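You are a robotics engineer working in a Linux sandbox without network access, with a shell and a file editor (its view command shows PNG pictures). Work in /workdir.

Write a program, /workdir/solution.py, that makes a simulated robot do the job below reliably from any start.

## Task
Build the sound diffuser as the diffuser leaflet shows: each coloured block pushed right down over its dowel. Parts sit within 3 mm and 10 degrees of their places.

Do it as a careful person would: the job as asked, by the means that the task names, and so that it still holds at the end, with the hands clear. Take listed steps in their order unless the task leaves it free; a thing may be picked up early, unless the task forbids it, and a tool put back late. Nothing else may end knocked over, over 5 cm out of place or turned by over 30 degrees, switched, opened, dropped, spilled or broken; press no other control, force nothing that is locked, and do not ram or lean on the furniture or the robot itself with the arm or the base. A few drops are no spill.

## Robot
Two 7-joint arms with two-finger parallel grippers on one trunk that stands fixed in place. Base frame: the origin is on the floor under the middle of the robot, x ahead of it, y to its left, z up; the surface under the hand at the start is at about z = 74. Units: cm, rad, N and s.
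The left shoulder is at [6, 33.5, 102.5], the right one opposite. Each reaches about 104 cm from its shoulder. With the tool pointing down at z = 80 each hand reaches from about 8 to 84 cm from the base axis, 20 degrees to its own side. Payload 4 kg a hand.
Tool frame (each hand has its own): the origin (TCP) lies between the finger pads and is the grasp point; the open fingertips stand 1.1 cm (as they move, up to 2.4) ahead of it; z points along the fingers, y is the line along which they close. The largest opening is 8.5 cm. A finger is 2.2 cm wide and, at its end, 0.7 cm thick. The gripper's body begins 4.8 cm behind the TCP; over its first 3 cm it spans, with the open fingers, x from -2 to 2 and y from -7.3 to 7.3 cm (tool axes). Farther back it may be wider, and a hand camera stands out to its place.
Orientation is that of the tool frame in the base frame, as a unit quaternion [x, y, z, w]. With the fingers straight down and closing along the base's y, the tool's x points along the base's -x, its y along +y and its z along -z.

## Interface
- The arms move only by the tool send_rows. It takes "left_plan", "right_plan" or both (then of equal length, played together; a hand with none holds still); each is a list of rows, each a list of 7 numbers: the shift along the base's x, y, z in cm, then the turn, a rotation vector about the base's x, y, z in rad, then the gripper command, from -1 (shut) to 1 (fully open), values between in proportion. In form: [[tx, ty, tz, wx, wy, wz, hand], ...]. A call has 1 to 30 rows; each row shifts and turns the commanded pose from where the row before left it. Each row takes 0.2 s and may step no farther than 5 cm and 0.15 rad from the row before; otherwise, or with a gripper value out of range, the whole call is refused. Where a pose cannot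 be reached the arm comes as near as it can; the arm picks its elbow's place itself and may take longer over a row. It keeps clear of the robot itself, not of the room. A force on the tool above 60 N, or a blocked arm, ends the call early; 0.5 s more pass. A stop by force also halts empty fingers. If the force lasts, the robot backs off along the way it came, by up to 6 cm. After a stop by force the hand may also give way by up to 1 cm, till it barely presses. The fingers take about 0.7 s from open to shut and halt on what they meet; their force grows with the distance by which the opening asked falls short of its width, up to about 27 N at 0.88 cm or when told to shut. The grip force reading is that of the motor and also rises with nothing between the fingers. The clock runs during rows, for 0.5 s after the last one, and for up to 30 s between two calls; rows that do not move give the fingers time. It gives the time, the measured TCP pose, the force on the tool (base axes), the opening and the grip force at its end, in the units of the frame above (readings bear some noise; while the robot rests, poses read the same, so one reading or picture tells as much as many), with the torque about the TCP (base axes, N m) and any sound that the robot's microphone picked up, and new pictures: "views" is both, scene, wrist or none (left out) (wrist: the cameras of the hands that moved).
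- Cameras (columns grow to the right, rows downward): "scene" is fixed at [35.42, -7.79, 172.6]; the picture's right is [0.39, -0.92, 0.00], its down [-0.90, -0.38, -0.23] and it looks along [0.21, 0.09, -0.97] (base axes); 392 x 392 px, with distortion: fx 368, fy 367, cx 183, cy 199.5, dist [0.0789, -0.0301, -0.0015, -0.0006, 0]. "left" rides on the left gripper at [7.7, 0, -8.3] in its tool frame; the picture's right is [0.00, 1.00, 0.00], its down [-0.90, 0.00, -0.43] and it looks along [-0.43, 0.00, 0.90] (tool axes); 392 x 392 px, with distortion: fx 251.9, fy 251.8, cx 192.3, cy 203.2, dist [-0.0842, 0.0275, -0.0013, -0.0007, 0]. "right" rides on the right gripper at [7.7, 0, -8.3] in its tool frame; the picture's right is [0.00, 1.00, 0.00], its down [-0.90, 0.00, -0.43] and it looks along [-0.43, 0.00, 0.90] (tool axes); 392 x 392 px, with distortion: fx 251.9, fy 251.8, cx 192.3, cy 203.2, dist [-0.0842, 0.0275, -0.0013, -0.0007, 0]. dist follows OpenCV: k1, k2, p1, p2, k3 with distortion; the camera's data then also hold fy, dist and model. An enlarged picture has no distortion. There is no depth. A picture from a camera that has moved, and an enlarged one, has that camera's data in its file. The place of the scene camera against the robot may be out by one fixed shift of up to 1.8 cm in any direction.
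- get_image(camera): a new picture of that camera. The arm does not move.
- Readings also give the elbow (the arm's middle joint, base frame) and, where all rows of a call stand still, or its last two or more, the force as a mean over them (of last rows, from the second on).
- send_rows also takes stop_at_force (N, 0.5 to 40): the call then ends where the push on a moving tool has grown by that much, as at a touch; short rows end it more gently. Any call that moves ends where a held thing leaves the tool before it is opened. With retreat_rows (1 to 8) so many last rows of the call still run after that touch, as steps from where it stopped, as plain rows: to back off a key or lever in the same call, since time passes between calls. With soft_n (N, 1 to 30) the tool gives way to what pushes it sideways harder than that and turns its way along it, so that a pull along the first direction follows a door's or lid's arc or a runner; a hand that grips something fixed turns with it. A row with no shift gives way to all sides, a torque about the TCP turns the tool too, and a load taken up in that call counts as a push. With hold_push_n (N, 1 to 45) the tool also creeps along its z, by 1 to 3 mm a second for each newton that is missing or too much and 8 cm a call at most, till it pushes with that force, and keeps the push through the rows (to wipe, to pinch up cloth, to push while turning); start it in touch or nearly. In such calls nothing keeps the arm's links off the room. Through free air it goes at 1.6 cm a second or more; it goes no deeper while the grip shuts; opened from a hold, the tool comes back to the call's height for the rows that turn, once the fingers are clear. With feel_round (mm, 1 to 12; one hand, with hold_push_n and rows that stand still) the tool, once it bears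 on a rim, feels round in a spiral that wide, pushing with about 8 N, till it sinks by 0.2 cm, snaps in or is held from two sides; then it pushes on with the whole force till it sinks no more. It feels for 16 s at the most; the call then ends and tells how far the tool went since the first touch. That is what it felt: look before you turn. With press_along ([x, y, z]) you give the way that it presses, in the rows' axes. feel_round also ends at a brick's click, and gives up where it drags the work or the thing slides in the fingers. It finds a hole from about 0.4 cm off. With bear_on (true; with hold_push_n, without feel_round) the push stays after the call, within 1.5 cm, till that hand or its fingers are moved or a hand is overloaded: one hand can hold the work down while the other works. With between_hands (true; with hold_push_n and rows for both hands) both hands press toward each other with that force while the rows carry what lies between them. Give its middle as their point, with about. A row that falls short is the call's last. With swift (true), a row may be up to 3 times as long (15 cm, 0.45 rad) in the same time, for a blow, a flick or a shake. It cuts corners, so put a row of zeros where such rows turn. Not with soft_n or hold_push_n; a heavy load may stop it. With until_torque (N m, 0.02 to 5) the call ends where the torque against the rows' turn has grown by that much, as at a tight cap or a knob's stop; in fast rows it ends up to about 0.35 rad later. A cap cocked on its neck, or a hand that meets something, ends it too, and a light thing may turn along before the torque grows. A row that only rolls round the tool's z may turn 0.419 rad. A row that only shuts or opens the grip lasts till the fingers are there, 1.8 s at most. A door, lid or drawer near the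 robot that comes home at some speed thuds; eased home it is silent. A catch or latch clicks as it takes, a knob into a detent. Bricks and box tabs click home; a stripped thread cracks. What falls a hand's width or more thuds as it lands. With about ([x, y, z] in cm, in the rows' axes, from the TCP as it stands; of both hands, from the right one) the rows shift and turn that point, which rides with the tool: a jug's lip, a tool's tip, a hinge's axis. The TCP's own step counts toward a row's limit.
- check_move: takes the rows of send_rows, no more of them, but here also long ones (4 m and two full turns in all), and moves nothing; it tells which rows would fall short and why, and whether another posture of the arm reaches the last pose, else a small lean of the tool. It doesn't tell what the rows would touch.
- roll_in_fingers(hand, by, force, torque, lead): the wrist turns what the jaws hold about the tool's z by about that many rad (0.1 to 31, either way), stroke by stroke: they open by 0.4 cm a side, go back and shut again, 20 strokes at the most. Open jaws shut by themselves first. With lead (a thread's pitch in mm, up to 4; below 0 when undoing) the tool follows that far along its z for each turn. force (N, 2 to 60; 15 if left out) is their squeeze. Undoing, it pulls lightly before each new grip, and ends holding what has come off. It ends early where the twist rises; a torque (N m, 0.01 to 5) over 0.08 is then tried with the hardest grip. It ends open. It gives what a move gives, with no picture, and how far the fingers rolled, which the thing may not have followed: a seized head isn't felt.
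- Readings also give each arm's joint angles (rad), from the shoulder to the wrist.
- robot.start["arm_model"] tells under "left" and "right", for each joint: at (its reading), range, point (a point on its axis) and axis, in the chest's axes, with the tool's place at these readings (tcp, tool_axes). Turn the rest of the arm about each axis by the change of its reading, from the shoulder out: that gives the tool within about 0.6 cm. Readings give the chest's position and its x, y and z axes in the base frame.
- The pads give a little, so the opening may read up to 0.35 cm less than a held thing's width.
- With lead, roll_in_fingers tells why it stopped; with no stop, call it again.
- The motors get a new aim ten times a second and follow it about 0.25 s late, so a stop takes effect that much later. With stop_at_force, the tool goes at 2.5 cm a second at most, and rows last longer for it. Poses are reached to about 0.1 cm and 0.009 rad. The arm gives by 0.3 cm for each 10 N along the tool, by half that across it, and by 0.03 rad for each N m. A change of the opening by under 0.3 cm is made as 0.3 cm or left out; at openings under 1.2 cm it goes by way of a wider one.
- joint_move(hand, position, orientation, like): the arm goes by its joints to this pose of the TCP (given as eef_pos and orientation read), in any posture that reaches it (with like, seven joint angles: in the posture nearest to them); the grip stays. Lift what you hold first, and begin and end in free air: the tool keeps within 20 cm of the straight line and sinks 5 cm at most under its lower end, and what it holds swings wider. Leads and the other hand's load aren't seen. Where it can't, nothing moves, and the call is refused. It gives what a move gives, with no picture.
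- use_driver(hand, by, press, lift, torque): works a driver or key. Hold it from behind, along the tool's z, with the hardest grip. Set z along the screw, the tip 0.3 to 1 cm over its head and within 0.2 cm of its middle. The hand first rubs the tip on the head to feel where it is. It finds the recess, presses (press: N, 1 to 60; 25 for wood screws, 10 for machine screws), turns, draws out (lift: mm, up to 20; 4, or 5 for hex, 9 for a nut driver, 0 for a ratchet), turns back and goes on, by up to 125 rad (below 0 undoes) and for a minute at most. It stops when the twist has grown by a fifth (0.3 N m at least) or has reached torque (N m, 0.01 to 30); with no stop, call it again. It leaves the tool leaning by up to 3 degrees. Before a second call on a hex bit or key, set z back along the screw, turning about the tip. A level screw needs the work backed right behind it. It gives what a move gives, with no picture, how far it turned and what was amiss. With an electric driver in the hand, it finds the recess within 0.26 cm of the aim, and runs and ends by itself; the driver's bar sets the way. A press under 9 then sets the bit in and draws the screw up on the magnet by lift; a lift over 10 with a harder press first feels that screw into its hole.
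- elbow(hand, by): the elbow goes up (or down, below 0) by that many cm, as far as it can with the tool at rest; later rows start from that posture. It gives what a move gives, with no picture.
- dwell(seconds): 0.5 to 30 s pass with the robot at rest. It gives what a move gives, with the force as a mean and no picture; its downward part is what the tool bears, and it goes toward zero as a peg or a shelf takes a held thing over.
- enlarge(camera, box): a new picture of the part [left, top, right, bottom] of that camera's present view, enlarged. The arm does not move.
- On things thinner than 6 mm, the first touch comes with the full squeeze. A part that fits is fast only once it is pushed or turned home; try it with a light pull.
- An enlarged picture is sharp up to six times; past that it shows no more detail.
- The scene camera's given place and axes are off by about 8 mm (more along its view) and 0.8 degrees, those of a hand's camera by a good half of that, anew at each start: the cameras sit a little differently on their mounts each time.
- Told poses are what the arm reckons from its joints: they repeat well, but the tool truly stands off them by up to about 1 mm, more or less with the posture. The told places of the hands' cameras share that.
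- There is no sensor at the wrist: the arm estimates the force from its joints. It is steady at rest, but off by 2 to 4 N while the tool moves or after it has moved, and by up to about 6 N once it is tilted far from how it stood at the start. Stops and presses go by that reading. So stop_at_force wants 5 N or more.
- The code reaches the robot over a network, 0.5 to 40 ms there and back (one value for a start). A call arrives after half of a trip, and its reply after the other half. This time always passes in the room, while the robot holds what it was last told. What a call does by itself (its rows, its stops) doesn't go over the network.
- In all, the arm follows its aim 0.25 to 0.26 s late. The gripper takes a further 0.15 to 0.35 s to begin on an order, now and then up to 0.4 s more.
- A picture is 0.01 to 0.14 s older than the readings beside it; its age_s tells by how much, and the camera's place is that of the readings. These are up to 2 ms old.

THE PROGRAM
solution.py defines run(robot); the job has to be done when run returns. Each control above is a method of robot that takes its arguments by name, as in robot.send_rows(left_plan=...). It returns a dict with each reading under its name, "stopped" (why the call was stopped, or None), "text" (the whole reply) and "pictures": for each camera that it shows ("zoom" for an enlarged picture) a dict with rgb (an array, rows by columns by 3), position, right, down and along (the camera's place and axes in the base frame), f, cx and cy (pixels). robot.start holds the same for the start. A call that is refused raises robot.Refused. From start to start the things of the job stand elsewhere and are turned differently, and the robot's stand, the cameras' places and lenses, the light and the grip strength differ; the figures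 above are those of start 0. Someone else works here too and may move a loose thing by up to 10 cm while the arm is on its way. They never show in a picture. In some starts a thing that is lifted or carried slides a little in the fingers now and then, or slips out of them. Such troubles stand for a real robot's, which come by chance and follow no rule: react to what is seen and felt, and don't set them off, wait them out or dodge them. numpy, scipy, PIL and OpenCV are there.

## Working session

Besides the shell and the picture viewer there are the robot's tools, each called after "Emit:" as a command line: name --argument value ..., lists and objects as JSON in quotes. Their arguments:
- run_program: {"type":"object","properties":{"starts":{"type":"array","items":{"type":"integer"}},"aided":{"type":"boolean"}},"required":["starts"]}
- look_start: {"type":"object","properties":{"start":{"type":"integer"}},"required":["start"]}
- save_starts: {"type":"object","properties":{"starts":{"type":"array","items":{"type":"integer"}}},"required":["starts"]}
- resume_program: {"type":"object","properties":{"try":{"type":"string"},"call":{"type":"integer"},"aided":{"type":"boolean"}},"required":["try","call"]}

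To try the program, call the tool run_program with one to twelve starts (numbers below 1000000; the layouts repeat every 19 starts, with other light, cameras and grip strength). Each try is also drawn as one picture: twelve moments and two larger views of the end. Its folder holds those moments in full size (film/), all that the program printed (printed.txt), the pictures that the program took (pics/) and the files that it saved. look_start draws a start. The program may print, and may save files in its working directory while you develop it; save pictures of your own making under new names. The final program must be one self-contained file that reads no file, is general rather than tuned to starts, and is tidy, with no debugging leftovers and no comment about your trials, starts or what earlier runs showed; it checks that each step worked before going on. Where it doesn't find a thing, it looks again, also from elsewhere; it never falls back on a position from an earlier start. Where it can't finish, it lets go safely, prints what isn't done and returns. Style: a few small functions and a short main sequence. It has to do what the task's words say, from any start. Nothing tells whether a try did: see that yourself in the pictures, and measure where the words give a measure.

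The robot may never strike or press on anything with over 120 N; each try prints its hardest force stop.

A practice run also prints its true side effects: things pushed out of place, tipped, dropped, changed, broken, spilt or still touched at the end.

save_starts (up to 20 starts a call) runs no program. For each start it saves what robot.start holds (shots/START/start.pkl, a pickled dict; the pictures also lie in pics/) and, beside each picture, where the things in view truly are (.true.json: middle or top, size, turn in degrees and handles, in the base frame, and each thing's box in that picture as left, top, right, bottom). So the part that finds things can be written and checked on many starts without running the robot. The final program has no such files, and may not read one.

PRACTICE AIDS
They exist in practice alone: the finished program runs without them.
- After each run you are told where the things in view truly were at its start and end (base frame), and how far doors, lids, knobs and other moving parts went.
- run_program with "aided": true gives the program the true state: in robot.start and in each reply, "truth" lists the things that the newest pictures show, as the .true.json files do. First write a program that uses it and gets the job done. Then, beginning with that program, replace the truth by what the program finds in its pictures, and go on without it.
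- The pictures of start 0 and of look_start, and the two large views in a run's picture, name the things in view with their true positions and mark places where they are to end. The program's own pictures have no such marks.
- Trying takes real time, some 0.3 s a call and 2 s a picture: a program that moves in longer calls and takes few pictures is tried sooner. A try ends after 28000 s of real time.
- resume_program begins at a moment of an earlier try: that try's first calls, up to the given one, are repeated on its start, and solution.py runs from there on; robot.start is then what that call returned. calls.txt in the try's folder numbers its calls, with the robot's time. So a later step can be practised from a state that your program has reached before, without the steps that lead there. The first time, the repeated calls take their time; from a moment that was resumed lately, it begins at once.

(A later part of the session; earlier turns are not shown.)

```bash
cd /workdir && cat src/c_things.py src/d_arm.py
```

```text
# ---------------------------------------------------------------- the things on the table

SLIDING = np.array([0.5, 0.5, 0, 0, 0, 0.1])                   # how far off a seed on the table may be
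TUMBLING = np.array([0.5, 0.5, 0.5, 0.12, 0.12, 0.12])        # and one in any other pose
RESTING = np.array([1, 1, 0.03, 0.002, 0.002, 0.3])            # leeway of a thing on a level face
LOOSE = np.array([1, 1, 1, 0.3, 0.3, 0.3])
HOLE_CONTRAST = 0.10                                           # the least by which a hole stands out from its face
END_FOR_END = frame(turn=[np.pi, 0, 0])


class Block:
    """A block; the z axis of its pose runs from the end with the hole to the top."""

    def __init__(self, colour, pose):
        self.colour, self.pose = colour, pose
        self.size = np.array([SIDE, SIDE, HEIGHT[colour]])
        self.ruled_out = []         # (hand, hold) that the arm cannot do
        self.surveyed = False       # seen from all sides
        self.looked_over = False    # for its hole

    @property
    def fallen(self):
        return abs(self.pose[2, 2]) < 0.9

    def match_near(self, views, spread=SLIDING, leeway=RESTING, axes=np.eye(3)):
        """Fit the block where it is thought to be, or up to some spreads away if that is clearly better."""
        seeds = nudged(self.pose, np.r_[np.zeros((1, 6)), RANDOM.normal(size=(600, 6))] * spread, axes)
        matches = [refine(views, FINE[self.colour], self.pose, leeway, axes, reach=4)]
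        matches += [refine(views, FINE[self.colour], rough, leeway + spread, axes, reach=4)
                    for rough in search(views, ROUGH[self.colour], seeds, spread / 3, 6, axes, slack=0.25, apart=0.3)]
        return max(matches, key=lambda match: match.score + 0.06 * (match is matches[0])
                   - 0.5 * np.linalg.norm(step_between(self.pose, match.pose)[3:]))

    def hole_end(self, view):
        """Whether the view tells that the hole is at the pose's top (1) or bottom (-1); 0 if it shows neither end."""
        middles = np.pad(grid(*[np.linspace(-0.3, 0.3, 7)] * 2), ((0, 0), (0, 1)))
        for end in (1, -1):
            face = self.pose @ frame(end * self.size[2] / 2 * UP)
            rings = [placed(face, middles[:, None] + radius * spins(16)[:, :3, 0]) for radius in (0.2, 0.62, 1.04)]
            if end * unit(view.eye - face[:3, 3]) @ face[:3, 2] > 0.4 and view.locate(rings[2])[3].all():
                steps = np.diff([view.light_at(ring) for ring in rings], axis=0).reshape(2, -1, 2, 8).mean(2)
                rim, beyond = np.abs(np.median(steps, 2))       # a shadow has no sharp rim
                note("hole", self.colour, end, round(float((rim - beyond).max()), 3), round(end * unit(view.eye - face[:3, 3]) @ face[:3, 2], 2), patch=view.light_at(placed(face, np.pad(grid(*[np.linspace(-1.6, 1.6, 33)] * 2), ((0, 0), (0, 1)))).reshape(33, 33, 3)))
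                return end if (rim - beyond).max() > HOLE_CONTRAST else -end
        return 0


ROUGH = {colour: box_shape(Block(colour, np.eye(4)), colour, 1.4) for colour in HEIGHT}
FINE = {colour: box_shape(padded([Block(colour, np.eye(4))], -BEVEL)[0], colour, 0.4) for colour in HEIGHT}


def cell_frame(cell, height=0.0):
    return frame([(cell[0] - 1.5) * PITCH, (cell[1] - 1.5) * PITCH + GRID_Y, height])


def dowel_shape(cell, eye):
    """The outline that a dowel has from the eye, all in the board's frame."""
    foot = cell_frame(cell)[:3, 3]
    towards = np.arctan2(*(eye - foot)[1::-1])
    angles = towards + np.array([-1.57, -1.57, 1.57, 1.57, -0.6, 0, 0.6, 2.54, 3.14, 3.74])
    outward = np.c_[np.cos(angles), np.sin(angles), 0 * angles]
    points = foot + outward * DOWEL_RADIUS + np.outer([0.3, 0.6, 0.3, 0.6, 0, 0, 0, 1, 1, 1], UP) * DOWEL_HEIGHT
    points[7:] -= 0.08 * outward[7:]
    ways = np.r_[[UP] * 4, np.cross(UP, outward[4:])]
    return Shape(points, ways, np.tile(UP, (10, 2, 1)), np.zeros(10, int), np.zeros((0, 3)), np.zeros((0, 3)), np.zeros(0, int))


class Board:
    """The backboard with the blocks that sit on it."""
    PLATE = Box(frame(-BOARD[2] / 2 * UP), BOARD)
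    BARE = np.c_[grid([-8, -4.2, 0, 4.2, 8], [-7.5, -3.5, 0.7, 4.9, 9]), np.zeros(25)]      # spots between the dowels

    def __init__(self):
        self.pose = None
        self.seated = {}        # cell: its block, in the board's frame

    def lay(self, pose):
        """Take the board to lie flat on the table at this pose."""
        self.pose = frame([*pose[:2, 3], TABLE + BOARD[2]], np.arctan2(pose[1, 0], pose[0, 0]) * UP)

    def boxes(self):
        return [] if self.pose is None else carried(self.pose, [self.PLATE, *self.seated.values()])

    def dowels(self):
        size = np.array([2 * DOWEL_RADIUS, 2 * DOWEL_RADIUS, DOWEL_HEIGHT])
        return [] if self.pose is None else [Box(self.pose @ cell_frame(cell, DOWEL_HEIGHT / 2), size) for cell in CELLS]

    def shape(self, view, pose, spacing):
        """What the view shows of the board if it lies about at this pose."""
        eye = placed(inverse(pose), view.eye[None])[0]
        plate = box_shape(self.PLATE, "wood", spacing)
        parts = [plate._replace(spots=self.BARE, normals=np.tile(UP, (25, 1)), colours=np.full(25, plate.colours[0])),
                 box_shape(Box(frame([0, STRIP_Y, 0]), STRIP), "dark", spacing)]
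        parts += [box_shape(block, block.colour, spacing * 1.5) for block in self.seated.values()]
        parts += [dowel_shape(cell, eye) for cell in CELLS if cell not in self.seated and spacing < 1]
        shape = joined(parts)
        edge, spot = (first_hit(eye, points - eye, self.seated.values()) > 0.995 for points in (shape.points, shape.spots))
        edge &= shape.points[:, 2] > -0.01
        return Shape(*(field[edge] for field in shape[:4]), *(field[spot] for field in shape[4:]))

    def match_near(self, view, guess, off=1.0, leeway=RESTING):
        """Fit the board to a view, from a pose that is good to about off (cm)."""
        spread = np.array([0.5, 0.5, 0.3 * leeway[2], 0, 0, 0.03]) * off
        seeds = nudged(guess, np.r_[np.zeros((1, 6)), RANDOM.normal(size=(300, 6))] * spread)
        rough = search([view], self.shape(view, guess, 0.99), seeds, spread / 2, slack=0.3 * off)[0]
        return refine([view], self.shape(view, rough, 0.4), rough, leeway)

    def candidates(self, view):
        """Rough poses of the board in a view of the whole table, the likeliest first."""
        middles = level_frames(np.arange(28, 88, 1.5), np.arange(-40, 40, 1.5), TABLE + BOARD[2], [0])
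        if self.seated:
            middles = middles[distance(middles, self.pose) < 13]
        else:
            probes = np.c_[grid(*[np.linspace(-7, 7, 7)] * 2), np.zeros(49)]
            woody = view.colours_at(placed(middles, probes))[COLOURS.index("wood")].mean(1)
            middles = middles[np.argsort(-woody)[:200]]
        matches = []
        for quarter in range(4):
            yaws = np.radians(90 * quarter + np.arange(-42, 45, 6))
            seeds = (middles[:, None] @ frame(turn=np.outer(yaws, UP))).reshape(-1, 4, 4)
            shape = self.shape(view, middles[len(middles) // 2] @ frame(turn=yaws[7] * UP), 2.5)
            for rough in search([view], shape, seeds, SLIDING * [1, 1, 0, 0, 0, 0.4], count=2, slack=0.8):
                matches.append(self.match_near(view, rough))
        return [match.pose for match in sorted(matches, key=lambda match: -merit(*match[1:]))]


def coloured_middles(views, colour, heights, things):
    """Free places at these heights where a block would cover a patch of its colour, the likeliest first."""
    middles = grid(np.arange(25, 92, 1.1), np.arange(-58, 58, 1.1), heights)
    probes = middles[:, None] + np.r_[np.eye(3), -np.eye(3)] * 1.1
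    found, shown = np.sum([(view.colours_at(probes)[COLOURS.index(colour)], view.locate(probes)[3]) for view in views], (0, 3))
    cover = found / np.maximum(shown, 4 * len(views))
    middles, cover = middles[cover > 0.45], cover[cover > 0.45]
    for box in padded(things, 0.6):
        cover[(np.abs(placed(inverse(box.pose), middles)) < box.size / 2).all(1)] = 0
    order = np.argsort(-cover * RANDOM.uniform(0.9, 1, len(cover)))
    return frame(middles[order[cover[order] > 0]])


def attitudes(leans, rolls):
    """Turns of a block: its axis leaning by these angles in all directions, rolled by these angles."""
    return np.array([frame(turn=yaw * UP) @ frame(turn=[0, lean, 0]) @ frame(turn=roll * UP)
                     for lean in leans for roll in rolls
                     for yaw in np.linspace(0, 2 * np.pi, 1 + int(21 * np.sin(lean)), endpoint=False)])


def block_matches(views, colour, things, tumbled):
    """Matches for blocks of a colour that stand or lie on the table, or that have tumbled into any pose."""
    quarter = np.radians(np.arange(0, 90, 15))
    kinds = [([TABLE + HEIGHT[colour] / 2], attitudes([0], quarter), SLIDING, RESTING, 600),
             ([TABLE + SIDE / 2], attitudes([np.pi / 2], [0]), SLIDING, RESTING, 600)]
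    if tumbled:
        kinds.append((np.arange(76, 91, 1.2), attitudes(np.radians([0, 18, 36, 54, 72, 90]), quarter[::2]), TUMBLING, LOOSE, 160))
    matches = []
    for heights, turns, spread, leeway, most in kinds:
        seeds = (coloured_middles(views, colour, heights, things)[:most, None] @ turns).reshape(-1, 4, 4)
        for pose in search(views, ROUGH[colour], seeds, spread, count=12) if len(seeds) else ():
            match = refine(views, FINE[colour], pose, leeway, reach=4)
            matches.append(match._replace(score=match.score - 0.08 * (leeway is LOOSE)))
    return sorted(matches, key=lambda match: -merit(*match[1:]))


def plan_spots():
    """Spots in the leaflet's drawing: nine in each cell, and some on the FRONT label."""
    cells = (np.array(CELLS)[:, None] - 1.5 + grid(*[(-0.3, 0, 0.3)] * 2)).reshape(-1, 2)
    label = grid(np.linspace(-1.5, 1.5, 7), [(STRIP_Y - GRID_Y) / PITCH])
    return np.pad(np.r_[cells, label] * PLAN_PITCH, ((0, 0), (0, 1)))


def read_plan(view, near=None):
    """The pose of the leaflet's FROM ABOVE drawing, its colour for each cell, and how sure that is."""
    lean = frame(turn=-np.pi / 2 * UP) @ frame(turn=[LEAFLET_LEAN, 0, 0])
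    spots = plan_spots()

    def read(poses):
        found = view.colours_at(placed(poses, spots))
        cells = found[:4, :, :144].reshape(4, len(poses), 16, 9).mean(3)
        fours = np.sort(cells, 2)[..., -4:].mean((0, 2))
        return cells, fours + 0.1 * found[COLOURS.index("dark"), :, 144:].mean(1)

    if near is None:
        poses = level_frames(np.arange(60, 110, 0.8), np.arange(-45, 35, 0.8), PLAN_Z, [0]) @ lean
        poses = poses[view.colours_at(placed(poses, spots[4:144:9]))[:3].max(2).min(0) > 0.5]
        poses = np.concatenate([nudged(poses, np.r_[np.zeros(5), yaw]) for yaw in np.radians(np.arange(-24, 25, 8))])
        if not len(poses):
            return None, {}, 0.0
        near = poses[read(poses)[1].argmax()]
    for scale in (1, 0.6, 0.3, 0.2):
        steps = RANDOM.normal(size=(300, 6)) * SLIDING * scale
        near = nudged(near, steps[np.argsort(-read(nudged(near, steps))[1])[:8]].mean(0))
    cells = read(near[None])[0][:, 0]
    plan = {cell: COLOURS[index] for cell, index in zip(CELLS, cells.argmax(0))}
    even = all(list(plan.values()).count(colour) == 4 for colour in HEIGHT)
    return near, plan, even * np.diff(np.sort(cells, 0)[-2:], axis=0).min()


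def stand_boxes(drawing):
    """The leaflet and its stand, from the pose of its drawing."""
    level = drawing @ frame(turn=[-LEAFLET_LEAN, 0, 0])
    return [*carried(drawing, [span([-34.5, -7.5, -3], [9.5, 24.5, 0.2])]),
            *carried(level, [span([-35.5, -4.4, TABLE - PLAN_Z], [10.5, 16, -6.5])])]


# ---------------------------------------------------------------- the arms

SHOULDER = np.array([6, 33.5, 102.5])
UPPER_ARM, FOREARM, WRIST, ELBOW_OUT = 42.1, 31.4, 30.95, np.radians(33)
WIDE, OPEN, SHUT = 8.5, 5.15, 0.0               # openings: to look, to go round a block, to hold it
FINGERTIP = 2.25                                # ahead of the TCP while a block is held
TRAVEL_Z, SAFE_Z = 90.0, 99.0                   # an empty hand clears any block, and any two on top of each other
HOME_JOINTS = [-0.9, 0.1, -0.6, 1.85, 0.05, 1.2, 2.5]


def tool_frame(position, heading, tilt=0.0):
    """Fingers down, leaning by tilt towards the heading, which is the way the hand camera looks."""
    return frame(position, heading * UP) @ frame(turn=[0, np.pi - tilt, 0])


def hand_boxes(opening):
    """Fingers, palm, wrist, camera and wrist housing, in the tool frame."""
    tip, half = np.interp(opening, [SHUT, SIDE, 5.4, WIDE], [2.4, FINGERTIP, 2.0, 1.1]), max(opening, 1.5) / 2
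    links = ((1.1, 0.8, 0, 1), (1.1, 1.5, 1, 3.8), (2, 3.1, 3.8, 9))
    fingers = [span([-width, side * half, tip - start], [width, side * (half + thickness), tip - end])
               for side in (-1, 1) for width, thickness, start, end in links]
    return fingers + [span([-2, -6.6, -10], [2, 6.6, -4.8]), span([-5.5, -4.5, -35], [4.5, 4.5, -7]),
                      span([4, -1.7, -12], [10.5, 1.7, -7.3]), span([3.5, -5.3, -17], [8.5, 5.3, -13.5])]


class Hand:
    """One arm with its gripper and camera."""

    def __init__(self, robot, side):
        self.robot, self.side, self.sign = robot, side, 1 if side == "left" else -1
        self.shoulder = SHOULDER * [1, self.sign, 1]
        self.home = tool_frame([36, self.sign * 42, 103], self.sign * 0.9)
        self.tint = table_tint(robot.start["pictures"][side]["rgb"])
        self.mount = np.eye(4)                              # the camera's true pose in its told one
        self.opening, self.load = WIDE, None                # the load is a block in the tool frame
        self.read(robot.start)
        self.aim = self.pose

    def read(self, reply):
        turn = Rotation.from_quat(reply[f"{self.side}_orientation"]).as_rotvec()
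        self.pose = frame(reply[f"{self.side}_eef_pos"], turn)
        self.gripping = abs(reply[f"{self.side}_opening"] - SIDE) < 0.4 and reply[f"{self.side}_grasp_force"] > 8

    def unwind(self):
        """Go home by the joints, if the arm can, into the posture that leaves the wrist room to turn."""
        position, turn = self.home[:3, 3].tolist(), Rotation.from_matrix(self.home[:3, :3]).as_quat().tolist()
        with suppress(self.robot.Refused):
            self.read(self.robot.joint_move(hand=self.side, position=position, orientation=turn, like=HOME_JOINTS))
            self.aim = self.pose

    def boxes(self):
        return [*hand_boxes(SIDE), self.load] if self.load else hand_boxes(self.opening)

    def strain(self, poses):
        """How awkward each pose is for the arm; infinite where it is out of reach."""
        line = poses[..., :3, 3] - WRIST * poses[..., :3, 2] - self.shoulder
        length, way = np.linalg.norm(line, axis=-1, keepdims=True), unit(line)
        sideways = unit(np.cross(UP, way))
        out = np.cos(ELBOW_OUT) * np.cross(way, sideways) + self.sign * np.sin(ELBOW_OUT) * sideways
        along = (UPPER_ARM ** 2 - FOREARM ** 2 + length ** 2) / (2 * length)
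        forearm = unit(line - along * way - np.sqrt(np.maximum(UPPER_ARM ** 2 - along ** 2, 0)) * out)
        x, y, z = np.moveaxis(np.einsum("...k,...kj->...j", forearm, poses[..., :3, :3]), -1, 0)
        length, bend, roll = length[..., 0], np.arccos(z.clip(-1, 1)), np.arctan2(-self.sign * y, -x) % (2 * np.pi)
        reached = (30 < length) & (length < 71.8) & (0.4 < bend) & (bend < 1.95) & (0.2 < roll) & (roll < 4.6)
        return np.where(reached, (np.maximum(length - 66, 0) / 5) ** 2 + ((roll - 1.2) / 2) ** 2, np.inf)

    def between(self, start, goal, pace):
        """Poses on the straight way to the goal, turning the way round that the wrist allows."""
        headings = self.sign * ((self.sign * np.arctan2(-np.r_[start[0, 1], goal[0, 1]], np.r_[start[1, 1], goal[1, 1]])
                                 + 1.3) % (2 * np.pi) - 1.3)
        first, last = frame(turn=np.outer(-headings, UP)) @ [start, goal]
        lean, swing = step_between(first, last)[3:], headings[1] - headings[0]
        count = int(max(distance(start, goal), 32 * np.hypot(swing, np.linalg.norm(lean))) / pace) + 1
        share = np.arange(1, count + 1)[:, None] / count
        poses = frame(turn=(headings[0] + share * swing) * UP) @ frame(turn=share * lean) @ first
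        poses[:, :3, 3] = start[:3, 3] + share * (goal - start)[:3, 3]
        return poses

    def rows(self, poses):
        grip = float(np.interp(self.opening, [SHUT, 4.3, 5.42, 6.44, WIDE], [-1, 0, 0.27, 0.5, 1]))
        return [[*step_between(a, b).tolist(), grip] for a, b in zip([self.aim, *poses], poses)]

    def can_reach(self, goals):
        poses = np.concatenate([self.between(a, b, 25) for a, b in zip([self.aim, *goals], goals)])
        return "every row is in reach" in self.robot.check_move(**{f"{self.side}_plan": self.rows(poses[:30])})["text"]

    def send(self, poses, **options):
        """Drive through the poses and keep track of the commanded one; gives the last reply."""
        for first in range(0, len(poses), 30):
            part = poses[first:first + 30]
            reply = self.robot.send_rows(**{f"{self.side}_plan": self.rows(part)}, **options)
            self.read(reply)
            self.aim = self.commanded(part, reply["stopped"])
            if self.load and not self.gripping:
                lost, self.load = self.load, None
                raise Trouble(f"the {lost.colour} block slipped out of the fingers")
            if reply["stopped"]:
                break
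        return reply

    def commanded(self, poses, stopped):
        if not stopped:
            return nudged(poses[-1], 0.15 * step_between(poses[-1], self.pose))
        if "on the row's line" not in stopped:
            return self.pose
        line = (poses[-1] - self.aim)[:3, 3]
        share = line @ (self.pose - self.aim)[:3, 3] / (line @ line + 1e-9)
        return nudged(self.aim, share * step_between(self.aim, poses[-1]))

    def move(self, goal):
        reply = self.send(self.between(self.aim, goal, 2.5 if self.load else 4.5))
        if reply["stopped"] or distance(self.pose, goal) > 1:
            self.aim = self.pose
            raise Trouble(f"the {self.side} hand did not get where it should: {reply['stopped']}")

    def travel(self, goal, obstacles, floor=TRAVEL_Z):
        """Rise, then go across to the goal or above it, as low as the obstacles allow."""
        for height in np.arange(floor, 116, 1.2):
            start, end = at_least(self.aim, height), at_least(goal, height)
            if all(clear(carried(pose, self.boxes()), obstacles, 0.8) for pose in self.between(start, end, 2.0)[::-1]):
                if distance(start, self.aim) > 0.3:
                    self.move(start)
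                return self.move(end)
        raise Trouble(f"the {self.side} hand has no clear way")

    def lower(self, goal):
        """Go gently to the goal or a first touch; gives how far above the goal that ends."""
        self.send(self.between(self.aim, goal, 0.3), stop_at_force=6)
        return self.pose[2, 3] - goal[2, 3]

    def feel_for_dowel(self):
        self.send([self.aim] * 2, hold_push_n=10, feel_round=4, press_along=[0, 0, -1])

    def set_fingers(self, opening):
        self.opening, self.load = opening, None
        self.send([self.aim] * 5)

    def look(self):
        """A view from the hand camera, with the hand at rest."""
        reply = self.send([self.aim], views="wrist")
        view = View(reply["pictures"][self.side], self.tint, self.mount)
        return view.hidden_by(carried(self.pose, hand_boxes(SIDE if self.load else self.opening)))

    def viewpoint(self, spot, swing, height, aslant, obstacles):
        """A pose that shows the spot from that far above, turned outwards by swing; None if there is none."""
        outward = unit((spot - self.shoulder) * [1, 1, 0])
        heading = np.arctan2(outward[1], outward[0]) + self.sign * swing
        for lean in np.radians([0, 10, 20, 30, 40]):
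            turn = np.cross(lean * outward - aslant, UP)
            pose = frame(spot, turn) @ tool_frame(height / np.cos(np.linalg.norm(turn)) * UP, heading)
            if self.strain(pose) < 3.5 and clear(carried(pose, hand_boxes(WIDE)), obstacles, 2) and self.can_reach([pose]):
                return pose
        return None
```

```bash
cd /workdir && sed -n 1,330p src/e_job.py
```

```text
# ---------------------------------------------------------------- knowing where things are

TABLE_TOP = span([0, -100, TABLE - 5], [130, 100, TABLE])


class Bench:
    """The two hands and all that is known of the things on the table."""

    def __init__(self, robot):
        self.robot = robot
        self.hands = [Hand(robot, side) for side in ("left", "right")]
        self.tint = table_tint(robot.start["pictures"]["scene"]["rgb"])
        self.shift, self.ready = np.eye(4), False       # the shift makes the scene camera agree with the hands
        self.board, self.loose, self.stand, self.plan = Board(), [], [], {}
        self.extent = []                                # the least and most y of the area that the parts take up
        self.move, self.mishap = None, None             # the move under way, and where the last one went wrong
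        self.bad_grasps = []                            # tool poses with which moves went wrong

    def things(self, without=None):
        return [*self.stand, *self.board.boxes(), *(block for block in self.loose if block is not without)]

    def fixtures(self):
        return [*padded(self.stand, 0.5), *self.board.boxes(), *self.board.dowels()]

    def obstacles(self):
        return [TABLE_TOP, *self.fixtures(), *padded(self.loose, 0.5)]

    def flanks(self, block):
        """Room for the low things that may stand on either side of the parts and of this block."""
        ys = np.r_[self.extent, corners(*padded([block], 2.5))[:, 1]]
        return [span([0, y, TABLE], [130, far, TABLE + 7.5]) for y, far in ((ys.min(), -200), (ys.max(), 200))]

    def empty_cells(self, colour):
        return [cell for cell in CELLS if self.plan[cell] == colour and cell not in self.board.seated]

    def due_cells(self):
        """The empty cells of the colour whose turn it is."""
        return next(filter(None, map(self.empty_cells, HEIGHT)), [])

    def lacking(self, colour):
        return 4 - sum(block.colour == colour for block in [*self.loose, *self.board.seated.values()])

    def admit(self, block):
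        """Take note of a loose block if one of its colour is missing and there is room for it."""
        if self.lacking(block.colour) and clear([block], [TABLE_TOP, *self.things()], -0.7):
            self.loose.append(block)

    def park(self, but=None):
        for hand in self.hands:
            if hand is not but and distance(hand.aim, hand.home) > 2:
                hand.travel(hand.home, self.obstacles())

    def scene_view(self, around=None):
        """The scene camera's view, or the enlarged part of it round some points."""
        view = View(self.robot.get_image(camera="scene")["pictures"]["scene"], self.tint).moved(self.shift)
        if around is not None:
            zoom = self.robot.enlarge(camera="scene", box=view.frame_round(around))
            view = View(zoom["pictures"]["zoom"], self.tint).moved(self.shift)
        return view.hidden_by([box for hand in self.hands for box in carried(hand.pose, hand.boxes())])

    def views_of(self, spot, hands=None, height=SAFE_Z - TABLE, aslant=0):
        """Hand-camera views of a spot from one side after another, by the nearer hand first."""
        hands = hands or sorted(self.hands, key=lambda hand: np.linalg.norm(spot - hand.shoulder))
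        for hand, swing in itertools.product(hands, (0.5, 1.5, 2.5, 3.5)):
            self.park(but=hand)
            pose = hand.viewpoint(spot, swing, height, aslant, self.obstacles())
            if pose is not None:
                hand.opening = WIDE
                with suppress(Trouble):
                    hand.travel(pose, self.obstacles())
                yield hand.look()


def leaflet_views(bench):
    """Views of the leaflet: the scene camera's, enlarged if it finds the drawing, then those of the hands."""
    view = bench.scene_view()
    drawing = read_plan(view)[0]
    if drawing is not None:
        yield bench.scene_view(placed(drawing, plan_spots() * 2))
    yield view
    for hand in bench.hands:
        hand.travel(tool_frame([48, hand.sign * 15, 104], -hand.sign * 0.2, 0.6), bench.obstacles())
        yield hand.look()
        bench.park()


def read_leaflet(bench):
    for view in leaflet_views(bench):
        drawing, plan, sure = read_plan(view)
        note("plan", round(float(sure), 2), "".join(plan[c][0] for c in plan), None if drawing is None else drawing[:3, 3].round(1))
        if sure > 0.3:
            bench.plan, bench.stand = plan, stand_boxes(drawing)
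            return
    raise Trouble("the leaflet's plan cannot be read")


def spot_board(bench):
    """Find the board with the scene camera."""
    bench.park()
    rough = bench.board.candidates(bench.scene_view().hidden_by(bench.stand))[0]
    zoom = bench.scene_view(corners(Box(rough, BOARD + [4, 4, 12])))
    match = bench.board.match_near(zoom, rough, 1.0, np.array([2, 2, 1, 0.005, 0.005, 0.3]))
    note("scene board", match=match)
    bench.board.lay(rough)
    return match.pose


def calibrate(bench, hand):
    """Find how the hand's camera truly sits, from views of the board from several sides."""
    board, sights, hand.mount = bench.board, [], np.eye(4)
    for view in bench.views_of(board.pose[:3, 3], [hand], height=16):
        match = board.match_near(view, board.pose, 2.5, LOOSE)
        note("calibrate", hand.side, match=match)
        if match.score > 0.5:
            sights.append((view.pose, inverse(view.pose) @ match.pose))
            board.lay(match.pose)
    if len(sights) < 2:
        raise Trouble(f"the {hand.side} camera does not show the board")

    def poses(x):
        return frame(x[:3], x[3:6]), nudged(board.pose, np.r_[x[6:8], 0, 0, 0, x[8]])

    def misfit(x):
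        mount, pose = poses(x)
        errors = [step_between(camera @ mount @ sight, pose) / [0.05, 0.05, 0.07, 0.004, 0.004, 0.002] for camera, sight in sights]
        return np.r_[np.ravel(errors), x[:3] / 0.4, x[3:6] / 0.008]

    fit = least_squares(misfit, np.zeros(9), loss="soft_l1")
    note("mount", fit.x[:6].round(4).tolist(), np.abs(fit.fun).max().round(1), fit.fun.std().round(2))
    if np.abs(fit.fun).max() > 8:
        raise Trouble(f"the {hand.side} camera's views of the board disagree")
    hand.mount, board.pose = poses(fit.x)


def set_up(bench):
    """Read the plan and bring the three cameras into agreement."""
    for hand in bench.hands:
        hand.unwind()
    read_leaflet(bench)
    told = spot_board(bench)
    for hand in bench.hands:
        calibrate(bench, hand)
    bench.shift = bench.board.pose @ inverse(told)
    bench.stand, bench.ready = carried(bench.shift, bench.stand), True


def track_board(bench, view, off=1.0, least=0.6):
    """Correct the board's pose from a view; tells whether the view shows it. A fuller board matches less well."""
    match = bench.board.match_near(view.hidden_by(bench.loose), bench.board.pose, off)
    note("board", step_between(bench.board.pose, match.pose)[[0, 1, 5]].round(3), match=match)
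    shown = match.score > least * (1 - len(bench.board.seated) / 32)
    if shown:
        bench.board.lay(match.pose)
    return shown


def check_cell(bench, views, cell):
    """Take note of whether the cell's block sits right down on the board, if the views show that."""
    board, before = bench.board, bench.board.seated.pop(cell, None)
    block = Block(bench.plan[cell], seats(bench, cell)[0])
    match = block.match_near([view.hidden_by(bench.things()) for view in views],
                             np.array([0.1, 0.1, 0.6, 0.01, 0.01, 0.02]), np.array([0.2, 0.2, 0.2, 0.005, 0.005, 0.05]))
    note("cell", cell, step_between(block.pose, match.pose).round(3), match=match)
    if before and (match.seen < 0.4 or match.score > 0.3 and distance(match.pose, block.pose) < 0.6):
        board.seated[cell] = before
    elif match.score > 0.5 and match.seen > 0.2 and distance(match.pose, block.pose) < 0.35:
        board.seated[cell] = Block(block.colour, inverse(board.pose) @ match.pose)


def blocks_near(bench, spot):
    return [block for block in bench.loose if np.linalg.norm(block.pose[:2, 3] - spot[:2]) < 15]


def recheck_blocks(bench, views, spot):
    """Correct the poses of the loose blocks round a spot; gives the scores of those in plain view."""
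    scores = {}
    for block in blocks_near(bench, spot):
        match = block.match_near([view.hidden_by(bench.things(without=block)) for view in views])
        note("recheck", block.colour, step_between(block.pose, match.pose)[[0, 1, 5]].round(2), match=match)
        if match.seen > 0.55:
            scores[block] = match.score
            block.pose = match.pose if match.score > 0.4 else block.pose
    return scores


def add_blocks(bench, views, tumbled):
    """Take note of the missing blocks that the views show."""
    for colour in filter(bench.lacking, HEIGHT):
        things = bench.things()
        for match in block_matches([view.hidden_by(things) for view in views], colour, things, tumbled):
            if match.score > 0.4 and match.seen > 0.3 and clear([Block(colour, match.pose)], [TABLE_TOP, *bench.things()], -0.7):
                note("found", colour, f"lean {np.degrees(np.arccos(match.pose[2, 2].clip(-1, 1))):.0f}", match=match)
            if match.score > 0.55 and match.seen > 0.4:
                bench.admit(Block(colour, match.pose))


def survey(bench, spot, cells=()):
    """Look at a part of the table from all sides, and put right what is known of it and of these cells."""
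    views = list(itertools.islice(bench.views_of(np.r_[spot[:2], TABLE]), 4))
    if views:
        for cell in cells:
            check_cell(bench, views, cell)
        doubtful = {block: score for block, score in recheck_blocks(bench, views, spot).items() if score < 0.8}
        bench.loose = [block for block in bench.loose if block not in doubtful]
        add_blocks(bench, views, tumbled=True)
        for block, score in doubtful.items():
            if score > 0.3:
                bench.admit(block)
    for block in blocks_near(bench, spot):
        block.surveyed = True


def look_for_hole(bench, block):
    """Look at an end of a fallen block, and turn its pose end for end if the hole is at the other one."""
    axis, things, block.looked_over = block.pose[:3, 2], bench.things(without=block), True
    for end in sorted((axis, -axis), key=lambda end: end[0] - 2 * end[2]):
        for view in bench.views_of(block.pose[:3, 3] + end * block.size[2] / 2, height=16, aslant=0.55 * end):
            match = block.match_near([view.hidden_by(things)], TUMBLING * 0.3, LOOSE * 0.1)
            note("end", block.colour, match=match)
            hole = match.score > 0.5 and Block(block.colour, match.pose).hole_end(view.hidden_by(things))
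            if hole == 1:
                block.pose = block.pose @ END_FOR_END
            if hole:
                return


def take_stock(bench):
    """Find the board and every loose block afresh, looking closely where the last move went wrong."""
    bench.loose = []
    spot_board(bench)
    if not any(track_board(bench, view, 2.0, 0.4) for view in bench.views_of(bench.board.pose[:3, 3])):
        raise Trouble("the board is not where the scene camera showed it")
    bench.park()
    for hand in bench.hands:
        hand.unwind()
    add_blocks(bench, [bench.scene_view()], tumbled=False)
    if bench.mishap is not None:
        survey(bench, bench.mishap, bench.due_cells())
    for spot in [bench.board.pose[:3, 3], *grid([45, 70], [0, -28, 28])]:
        if any(map(bench.lacking, HEIGHT)):
            survey(bench, spot, bench.due_cells())
    ys = [thing.pose[1, 3] for thing in bench.loose + bench.board.boxes()]
    bench.extent = bench.extent or [min(ys) - 12, max(ys) + 12]


# ---------------------------------------------------------------- choosing a move

MARGIN = 0.35       # the least room between a hand and a loose block


# A hand takes a block to a goal, in a cell or on the table; the hold is the tool's pose in the
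# block's frame, and the blockers are loose blocks in the way.
Move = namedtuple("Move", "cost hand block hold goal cell blockers")


def grips(colour):
    """Tool poses on a block, in its frame: on either end, the fingertips just under 2 cm deep, and across its middle."""
    tilts = np.radians([0, 10, 20, 30, 45, 55, 65, 80])
    holds = [(HEIGHT[colour] / 2 - 0.9, tilt) for tilt in np.r_[tilts, -tilts[1:]]] + [(0, np.pi / 2), (0, -np.pi / 2)]
    tops = np.array([tool_frame(height * UP, quarter * np.pi / 2, tilt) @ frame((1.05 - abs(np.sin(tilt)) - FINGERTIP) * UP)
                     for quarter in range(4) for height, tilt in holds])
    return np.concatenate([tops, END_FOR_END @ tops])


GRIPS = {colour: grips(colour) for colour in HEIGHT}


def tight_grips(block):
    """More grips, off the middle or shallower, for a block that is hard to get at."""
    holds = (GRIPS[block.colour][:, None] @ frame(grid([-1.1, 0, 1.1], [0], [-0.7, 0]))).reshape(-1, 4, 4)
    tips = placed(holds, FINGERTIP * UP[None])[:, 0]
    return holds[(np.abs(tips) < block.size / 2 - 0.7).all(1)]


def effort(hand, poses):
    """How little the hand likes to work at each pose and above it."""
    lean, cost = np.arccos(-poses[..., 2, 2].clip(-1, 1)), np.full(poses.shape[:-2], np.inf)
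    fit = (lean < 1.2) & (np.abs(poses[..., 2, 1]) < 0.72)
    poses = poses[fit]
    cost[fit] = hand.strain(poses) + hand.strain(raised(poses, 12)) + (lean[fit] / 0.35) ** 2 + 10 * poses[:, 2, 1] ** 2 \
        + np.where(lowest(poses, hand_boxes(OPEN)) > TABLE + 0.15, 0, np.inf)
    return cost


def crowding(room):
    return 6 * (room < MARGIN).sum() + 2 * (1.5 - room).clip(0, 1).sum()


def best_move(bench, block, holds, goals, cell=None, later=0):
    """The easiest way to bring a block by one of the holds to one of the goals, given what each would cost later."""
    body, fixed = hand_boxes(OPEN), bench.fixtures() + bench.flanks(block)
    others = [other for other in bench.loose if other is not block]
    picks, places = block.pose @ holds, goals[:, None] @ holds
    costs = np.array([effort(hand, picks) + effort(hand, places) + distance(picks, places) / 30 + np.c_[later]
                      + 0.5 * (distance(hand.aim, hand.home) < 2) for hand in bench.hands])
    for side, hand in enumerate(bench.hands):
        for hold in (hold for by, hold in block.ruled_out if by is hand):
            costs[side, :, (holds == hold).all((1, 2))] = np.inf
    for bad in bench.bad_grasps:
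        costs += 25 * ((distance(picks, bad) < 4) & (np.linalg.norm((picks - bad)[:, :3, :3], axis=(1, 2)) < 0.55))
    for grip in np.flatnonzero(np.isfinite(costs).any((0, 1))):
        taking = carried(picks[grip], body)
        costs[..., grip] += crowding(gaps(taking, others)) if clear(taking, fixed + [block], 0.15) else np.inf
    best = Move(200, None, block, None, None, cell, [])
    for side, goal, grip in zip(*np.unravel_index(np.argsort(costs, axis=None)[:1000], costs.shape)):
        if costs[side, goal, grip] < best.cost and clear(carried(places[goal, grip], body), fixed, 0.15):
            room = gaps([*carried(places[goal, grip], body), Block(block.colour, goals[goal])], others)
            cost = costs[side, goal, grip] + crowding(room)
            if cost < best.cost:
                blocked = np.minimum(room, gaps(carried(picks[grip], body), others)) < MARGIN
                best = Move(cost, bench.hands[side], block, holds[grip], goals[goal], cell, list(itertools.compress(others, blocked)))
    return best


def seats(bench, cell):
    """The four poses in which the cell's block may sit."""
    return bench.board.pose @ cell_frame(cell, HEIGHT[bench.plan[cell]] / 2) @ spins(4)


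def onward_cost(bench, colour, starts, ends):
    """For each start, roughly what it would cost to bring a block on from there to one of the ends."""
    costs = [effort(hand, starts[:, None] @ GRIPS[colour]) + effort(hand, ends[:, None] @ GRIPS[colour]).min(0) for hand in bench.hands]
    return np.min(costs, (0, 2)).clip(0, 40)


def move_aside(bench, block, holds, cells=None, keep_free=()):
    """A move to a free spot on the table from which the block can go on to a cell: upright, or else on its side."""
    spots = level_frames(np.arange(34, 63, 4.0), np.arange(-24, 25, 4.0), TABLE, [0])
```

```bash
cd /workdir && sed -n 331,640p src/e_job.py; cat dev/lib.py dev/t7.py; ls; ls runs* tries* 2>/dev/null | head -30
```

```text
    things = [*bench.things(), *keep_free, *padded(carried(bench.board.pose, [Board.PLATE]), 3)]
    room = gaps(things, [Box(spot, np.array([0, 0, 20])) for spot in spots])
    spots = spots[np.argsort(np.abs(spots[:, 1, 3]) / 10 - room)[:16]]
    spots = (spots[:, None] @ spins(12)).reshape(-1, 4, 4)
    upright = raised(spots, block.size[2] / 2)
    ends = np.concatenate([seats(bench, cell) for cell in cells or bench.empty_cells(block.colour) or CELLS])
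    move = best_move(bench, block, holds, upright, later=onward_cost(bench, block.colour, upright, ends))
    if not move.hand:
        lying = (raised(spots, SIDE / 2)[:, None] @ frame(turn=[0, np.pi / 2, 0]) @ spins(4)).reshape(-1, 4, 4)
        move = best_move(bench, block, holds, lying, later=onward_cost(bench, block.colour, lying, upright))
    return move


def next_move(bench):
    """The move that comes next. Blocks are matched to cells so that all stay within reach."""
    cells = bench.due_cells()
    colour = bench.plan[cells[0]]
    blocks = [block for block in bench.loose if block.colour == colour]
    if not blocks:
        raise Trouble(f"no loose {colour} block is found")
    moves = [[best_move(bench, block, GRIPS[colour], seats(bench, cell), cell) for cell in cells] for block in blocks]
    pairs = zip(*linear_sum_assignment([[move.cost for move in row] for row in moves]))
    move = min((moves[i][j] for i, j in pairs), key=lambda move: move.cost)
    for holds in (GRIPS[colour], tight_grips(move.block)):
        if not move.hand:
            move = move_aside(bench, move.block, holds, [move.cell] if move.cell else None)
    for _ in range(3):
        if move.blockers:
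            swept = [box for pose in (move.block.pose, move.goal) for box in carried(pose @ move.hold, hand_boxes(OPEN))]
            move = min((move_aside(bench, block, GRIPS[block.colour], keep_free=swept) for block in move.blockers),
                       key=lambda move: move.cost)
    return move


def free_paths(block, obstacles):
    """Ways for a block to slide, of one or two straight legs, the shortest first; each is a row of shifts."""
    ways = (frame(turn=np.arctan2(*block.pose[1::-1, 2]) * UP) @ spins(16))[:, :3, 0]
    room = np.minimum(gaps([block], obstacles), 0.3) - 0.4

    def longer(path):
        for way, length in itertools.product(ways, (4, 9, 15)):
            steps = path[-1] + np.outer(np.linspace(0.25, 1, 4), length * way)
            if (gaps([Block(block.colour, pose) for pose in frame(steps) @ block.pose], obstacles) > room).all():
                yield np.r_[path, steps]

    paths = list(longer(np.zeros((1, 3))))
    paths += [bent for path in paths for bent in longer(path)]
    return sorted(paths, key=lambda path: np.linalg.norm(np.diff(path, axis=0), axis=1).sum())


def plan_drag(bench, block):
    """A hand, and its poses, that drag a block by the shut fingertips on its top to where it can be gripped."""
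    obstacles = bench.fixtures() + [other for other in bench.loose if other is not block]
    above = block.pose[:3, 3] + 10 * UP
    top = above - (first_hit(above, -UP, [block]) - 0.5) * UP
    leans = frame(top, np.radians(grid([0, -20, 20], [0, -15, -30, -45], [0])))
    tools = (leans[:, None] @ spins(12) @ tool_frame(FINGERTIP * UP, 0)).reshape(-1, 4, 4)

    @functools.cache
    def can_grip(*shift):
        trial, moved = copy.copy(bench), Block(block.colour, frame(shift) @ block.pose)
        trial.loose = [moved if other is block else other for other in bench.loose]
        move = move_aside(trial, moved, GRIPS[block.colour])
        return move.hand and not move.blockers

    tools = tools[[clear(carried(tool, hand_boxes(SHUT)), obstacles, 0.3) for tool in tools]]
    for path in free_paths(block, obstacles) if len(tools) else ():
        poses = frame(path) @ tools[:, None]
        costs = np.array([effort(hand, poses).mean(1) for hand in bench.hands])
        if np.isfinite(costs).any() and can_grip(*np.fix(path[-1] / 2) * 2):
            for side, tool in zip(*np.unravel_index(np.argsort(costs, axis=None)[:np.isfinite(costs).sum()], costs.shape)):
                if all(clear(carried(pose, hand_boxes(SHUT)), obstacles, 0.3) for pose in poses[tool]):
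                    return bench.hands[side], poses[tool]
    raise Trouble(f"no hand can get at the {block.colour} block")


# ---------------------------------------------------------------- moving a block

def grasp_pose(move, back=0.0):
    """The tool's pose on the block, or that far back on the steepest way that runs along the jaws."""
    grasp = move.block.pose @ move.hold
    return frame(back * unit(UP - grasp[2, 1] * grasp[:3, 1])) @ grasp


def look_closer(bench, block):
    """Make sure how a block lies, then where its hole is; tells whether either was still to do."""
    if not block.surveyed:
        survey(bench, block.pose[:3, 3])
    elif block.fallen and not block.looked_over:
        look_for_hole(bench, block)
    else:
        return False
    return True


def approach(bench, move):
    """Bring the hand over the block and look; tells whether the move still suits what is seen."""
    hand, block = move.hand, move.block
    bench.park(but=hand)
    place = move.goal @ move.hold
    if not hand.can_reach([grasp_pose(move, 6), grasp_pose(move), raised(place, 12), place]):
        block.ruled_out.append((hand, move.hold))
        return False
    hand.opening = OPEN
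    hand.travel(grasp_pose(move, 6), bench.obstacles())
    view = hand.look()
    score = recheck_blocks(bench, [view], block.pose[:3, 3]).get(block, 1)
    if score < 0.3:
        raise Trouble(f"the {block.colour} block is not where it was")
    if score < 0.7 and look_closer(bench, block):
        return False
    if not block.looked_over and block.hole_end(view) == 1:
        look_for_hole(bench, block)
        return False
    others = [other for other in bench.loose if other is not block]
    return clear(carried(grasp_pose(move), hand.boxes()), others, MARGIN - 0.1)


def pick(bench, move):
    hand, block = move.hand, move.block
    hand.move(at_least(grasp_pose(move, 3), hand.aim[2, 3]))
    hand.move(grasp_pose(move, 3))
    if hand.lower(grasp_pose(move)) > 0.3:
        raise Trouble(f"the fingers met something above the {block.colour} block")
    hand.set_fingers(SHUT)
    if not hand.gripping:
        raise Trouble(f"the fingers missed the {block.colour} block")
    hand.load = Block(block.colour, inverse(move.hold))
    bench.loose.remove(block)


def measure_load(hand, view, hold):
    """Correct the pose that the block has between the fingers, where it slides more readily than it turns."""
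    held = Block(hand.load.colour, hand.pose @ frame(hand.load.pose[:3, 3], step_between(hold, np.eye(4))[3:]))
    match = held.match_near([view], np.array([0.7, 0.08, 0.6, 0, 0.12, 0]), np.array([0.2, 0.2, 0.1, 0.005, 0.03, 0.005]), hand.pose[:3, :3])
    note("load", step_between(hand.load.pose, inverse(hand.pose) @ match.pose).round(3), match=match)
    if match.score < 0.25:
        raise Trouble(f"the {held.colour} block is not seen between the fingers")
    hand.load.pose = inverse(hand.pose) @ match.pose


def hover(bench, move, target):
    """Hold the block just above the target, or as near as the things round it allow, and look."""
    hand = move.hand
    hand.travel(raised(target @ inverse(hand.load.pose), DOWEL_HEIGHT + 1), bench.obstacles(), floor=hand.aim[2, 3])
    view = hand.look()
    measure_load(hand, view, move.hold)
    return view.hidden_by(carried(hand.pose, [hand.load]))


def push_down(hand, target):
    """Lower the block onto the target and press it there; gives how far above the target it stays."""
    height = (target @ inverse(hand.load.pose))[2, 3]
    return hand.lower(raised(hand.aim, height - 0.5 - hand.aim[2, 3])) - 0.5


def try_beside(hand, target):
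    """Lift the block off the dowel and try round that spot till it goes down; gives what push_down gives."""
    middle = raised(hand.aim, 0.7)
    for offset in 0.18 * spins(6)[[0, 3, 1, 4, 2, 5], :3, 0]:
        hand.send([at_least(hand.aim, middle[2, 3]), frame(offset) @ middle])
        left = push_down(hand, target)
        note("beside", round(left, 2), offset.round(2))
        if left < 0.6:
            break
    return left


def release(hand):
    hand.set_fingers(OPEN)
    hand.move(raised(hand.aim, 3))
    hand.move(at_least(raised(hand.aim, 3), TRAVEL_Z))


def seat(bench, move):
    """Push the held block down over the cell's dowel, let go and check that it sits."""
    hand, board, colour = move.hand, bench.board, move.block.colour
    local = inverse(board.pose) @ move.goal
    for attempt in range(6):
        if not track_board(bench, hover(bench, move, board.pose @ local)):
            raise Trouble("the board is not where it was")
        goal = at_least(board.pose @ local @ inverse(hand.load.pose), hand.aim[2, 3])
        if np.linalg.norm(step_between(hand.aim, goal) * [1, 1, 0, 10, 10, 10]) > 0.8:
            continue
        hand.move(goal)
        left = push_down(hand, board.pose @ local)
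        note("lowered", round(left, 2), step_between(goal, hand.pose).round(3))
        if 0.6 < left < 1.6 and attempt == 1:
            left = try_beside(hand, board.pose @ local)
        elif 0.6 < left and attempt > 1:
            hand.feel_for_dowel()
            left = push_down(hand, board.pose @ local)
            note("felt", round(left, 2), step_between(goal, hand.pose).round(3))
        if left < 0.6:
            break
    else:
        raise Trouble(f"the {colour} block does not go over its dowel")
    release(hand)
    view = hand.look()
    track_board(bench, view.hidden_by([Block(colour, board.pose @ local)]))
    check_cell(bench, [view], move.cell)
    if move.cell not in board.seated:
        raise Trouble(f"the {colour} block does not sit in its cell")


def set_down(bench, move):
    """Put the held block down on the table."""
    hand = move.hand
    hover(bench, move, move.goal)
    hand.move(at_least(move.goal @ inverse(hand.load.pose), hand.aim[2, 3]))
    if push_down(hand, raised(move.goal, -0.2)) > 0.7:
        raise Trouble(f"the {move.block.colour} block does not come to rest on the table")
    release(hand)
    move.block.pose, move.block.ruled_out, move.block.surveyed = move.goal, [], False
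    bench.loose.append(move.block)


def drag(bench, hand, poses):
    """Drag a block that no hand can grip into the open, and see where it ends up."""
    note("DRAG", hand.side, poses[[0, 4, -1], :3, 3].round(1).tolist(), round(np.degrees(np.arccos(-poses[0][2, 2]))))
    bench.park(but=hand)
    hand.opening = SHUT
    hand.travel(raised(poses[0], 2), bench.obstacles())
    hand.move(raised(poses[0], 2))
    if hand.lower(raised(poses[0], -1.5)) > 0.3:
        hand.send(raised(poses, (hand.pose - poses[0])[2, 3] - 0.3), stop_at_force=20)
    hand.move(at_least(hand.aim, SAFE_Z))
    bench.mishap = poses[-1, :3, 3]
    take_stock(bench)


def abandon_move(bench):
    """Put down what the hand holds, on a free spot if possible, and lift the hand clear."""
    move, hand = bench.move, bench.move.hand
    bench.move, bench.mishap = None, hand.pose[:3, 3]
    with suppress(Trouble):
        hand.send([hand.aim] * 3)
        if hand.load:
            hand.move(at_least(hand.aim, SAFE_Z))
            if not track_board(bench, hand.look().hidden_by(carried(hand.pose, [hand.load])), 2.0):
                spot_board(bench)
            single = copy.copy(bench)
            single.hands = [hand]
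            aside = move_aside(single, move.block, move.hold[None])
            if aside.hand:
                set_down(bench, aside)
    with suppress(Trouble):
        if hand.load:
            hand.lower(raised(hand.aim, -30))
    hand.set_fingers(OPEN)
    with suppress(Trouble):
        hand.move(at_least(hand.aim, SAFE_Z))
    bench.bad_grasps.append(grasp_pose(move))


def build(bench):
    """Seat the blocks that are due, one after another, then look the whole build over."""
    for _ in range(50):
        if not bench.due_cells():
            survey(bench, bench.board.pose[:3, 3], CELLS)
            if not bench.due_cells():
                return
        move = next_move(bench)
        if (move.block.fallen or not move.hand) and look_closer(bench, move.block):
            continue
        if not move.hand or move.blockers:
            drag(bench, *plan_drag(bench, move.block))
            continue
        bench.move = move
        note("MOVE", move.hand.side, move.block.colour, move.cell, round(move.cost, 1), round(np.degrees(np.arccos(-move.hold[2, 2]))))
        if approach(bench, move):
            pick(bench, move)
            (seat if move.cell else set_down)(bench, move)
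        bench.move = None
    raise Trouble("the moves lead nowhere")


def run(robot):
    bench = Bench(robot)
    for _ in range(14):
        try:
            if not bench.ready:
                set_up(bench)
            take_stock(bench)
            build(bench)
            break
        except (Trouble, robot.Refused) as trouble:
            print(trouble)
            if bench.move:
                abandon_move(bench)
    with suppress(Trouble):
        bench.park()
    empty = [cell for cell in CELLS if cell not in bench.board.seated]
    print(f"not done: no block sits in these cells (column, row): {empty}" if empty else "the diffuser is built")
import sys,time,json,pickle,glob,os
exec(''.join(open(f).read() for f in sorted(glob.glob('/workdir/src/[a-z]_*.py'))+['/workdir/dev/wrap.py']))
STATE['out']=sys.stdout; print=plain_print
np.set_printoptions(suppress=True,precision=3,linewidth=200)
def yaw(p): return np.degrees(np.arctan2(p[1,0],p[0,0]))
def maps(v):
    pal=np.array([[255,220,0],[255,0,0],[0,200,200],[255,255,255],[160,90,30],[60,0,120]],float)
    c=np.einsum('khw,kc->hwc',v.colours,pal).clip(0,255)
    e=np.dstack([(v.edges.min(0)==0)*255.]*3)
    return np.hstack([v.rgb,c,e]).astype(np.uint8)
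def draw(im,v,shape,pose,col=(0,255,0),k=2):
    P=placed(pose,shape.points); f=((turned(pose,shape.faces)*(v.eye-P)[:,None]).sum(2)>0).any(1)&v.locate(P)[3]
    for u in v.project(P[f])[0]: cv2.circle(im,tuple(np.round((u+.5)*k-.5).astype(int).tolist()),1,col,-1)
def big(v,k=2): return cv2.resize(v.rgb.astype(np.uint8),None,fx=k,fy=k,interpolation=cv2.INTER_CUBIC)
def show(im,f='/tmp/a.png'): cv2.imwrite(f,np.ascontiguousarray(im[...,::-1]))
def truth_of(s):
    th={}
    for c in ['scene','left','right']:
        for t in json.load(open(f'/workdir/shots/{s}/pics/000_{c}.true.json'))['things']: th[(t['name'],tuple(t['centre']))]=t
    return list(th.values())
sys.path.insert(0,'/workdir/dev')
from replay import snapshots,folder
class R: pass
def restore(sn):
    b=Bench.__new__(Bench); b.board=Board(); b.board.pose=sn['board']; b.board.seated={c:Block(*k) for c,k in sn['seated'].items()}
    b.loose=[Block(*k) for k in sn['loose']]; b.stand=[Box(*x) for x in sn['stand']]; b.plan=sn['plan']
    h=Hand.__new__(Hand); h.pose,h.mount,h.tint,h.opening,h.side=sn['pose'],sn['mount'],sn['tint'],sn['opening'],sn['side']; h.load=sn['load'] and Block(sn['load'][0],sn['load'][1].copy())
    STATE['truth']=sn['truth'] or []; STATE['n']=sn['n']
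    return b,h,View(sn['pic'],h.tint,h.mount).hidden_by(carried(h.pose,hand_boxes(SIDE if h.load else h.opening)))
def tile(ims,cols):
    ims=list(ims); ims+=[ims[0]*0]*(-len(ims)%cols)
    return np.vstack([np.hstack(ims[i:i+cols]) for i in range(0,len(ims),cols)])
# a fallen block near its own place, the lower colours seated: does the planner get it home?
exec(open('/workdir/dev/lib.py').read())
tot={}
for s in map(int,sys.argv[1:]):
    rng=np.random.default_rng(s)
    r=R(); r.start=pickle.load(open(f'/workdir/shots/{s%19}/start.pkl','rb')); b=Bench(r)
    d,b.plan,_=read_plan(View(r.start['pictures']['scene'],b.tint)); b.stand=stand_boxes(d); all_=[]
    for t in truth_of(s%19):
        if 'board' in t['name']: b.board.pose=frame([*t['centre'][:2],75.2],np.radians(t['yaw'])*UP)
        elif 'block' in t['name']: c=t['name'].split()[0]; all_.append((c,frame([*t['centre'][:2],74+HEIGHT[c]/2],np.radians(t['yaw'])*UP)))
    for h in b.hands: h.aim=h.home
    ys=[q[1][1,3] for q in all_]; b.extent=[min(ys)-12,max(ys)+12]
    for k,(c,p0) in [q for q in enumerate(all_) if q[1][0] in ('white','teal')]*2:
        b.board.seated={cell:Block(b.plan[cell],cell_frame(cell,HEIGHT[b.plan[cell]]/2)) for cell in CELLS if HEIGHT[b.plan[cell]]<HEIGHT[c]}
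        b.loose=[Block(*q) for j,q in enumerate(all_) if j!=k and (HEIGHT[q[0]]>HEIGHT[c])]
        kind=rng.random()<0.85 or c=='white'
        for _ in range(200):
            p=frame([*(p0[:2,3]+rng.normal(size=2)*4),74+(2 if kind else HEIGHT[c]/2)],rng.uniform(0,6.3)*UP)@frame(turn=[0,np.pi/2 if kind else np.pi,0])
            if clear([Block(c,p)],b.things(),0): break
        b.loose.append(Block(c,p)); n=0; out=[]; err=None
        try:
            while n<9:
                m=next_move(b); n+=1
                if not m.hand or m.blockers:
                    t0=time.time(); h,P=plan_drag(b,m.block)
                    if not h: raise Trouble('no shove')
                    w=(P[-1]-P[0])[:3,3]; m.block.pose=frame(w)@m.block.pose; out.append(f'shove{w[:2].round()}{time.time()-t0:.0f}s'); continue
                b.loose.remove(m.block); out.append(m.block.colour[0]+('S' if m.cell else 'u' if m.goal[2,2]>.9 else 'l'))
                if m.cell: break
                b.loose.append(Block(m.block.colour,m.goal))
            else: err='loop'
        except Trouble as e: err=str(e)
        tot.setdefault(c,[]).append(n if not err else 99)
        if err or any('shove' in o for o in out):
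            blk=Block(c,p); picks=p@GRIPS[c]; ef=np.min([effort(h,picks) for h in b.hands],0); ok=np.flatnonzero(np.isfinite(ef)); body=hand_boxes(OPEN)
            print(s,c,p[:2,3].round(),'axis',p[:2,2].round(1),err,out,'reach',len(ok),'stand-ok',sum(clear(carried(picks[g],body),padded(b.stand,.5),.15) for g in ok),'board-ok',sum(clear(carried(picks[g],body),b.board.boxes(),.15) for g in ok),flush=True)
for c in tot: print(c,np.unique(tot[c],return_counts=True))
dev
mont.py
pics
runs
shots
solution.py
src
src_v1
src_v2
start0
runs:
002_start0
003_start0
004_start0
005_start0
006_start0
007_start0
008_start1
008_start14
008_start2
008_start3
008_start5
008_start9
009_start10
009_start11
009_start12
009_start3
009_start4
009_start6
009_start7
009_start8
010_start10
010_start13
010_start15
010_start16
010_start17
010_start18
010_start2
010_start7
010_start9
```

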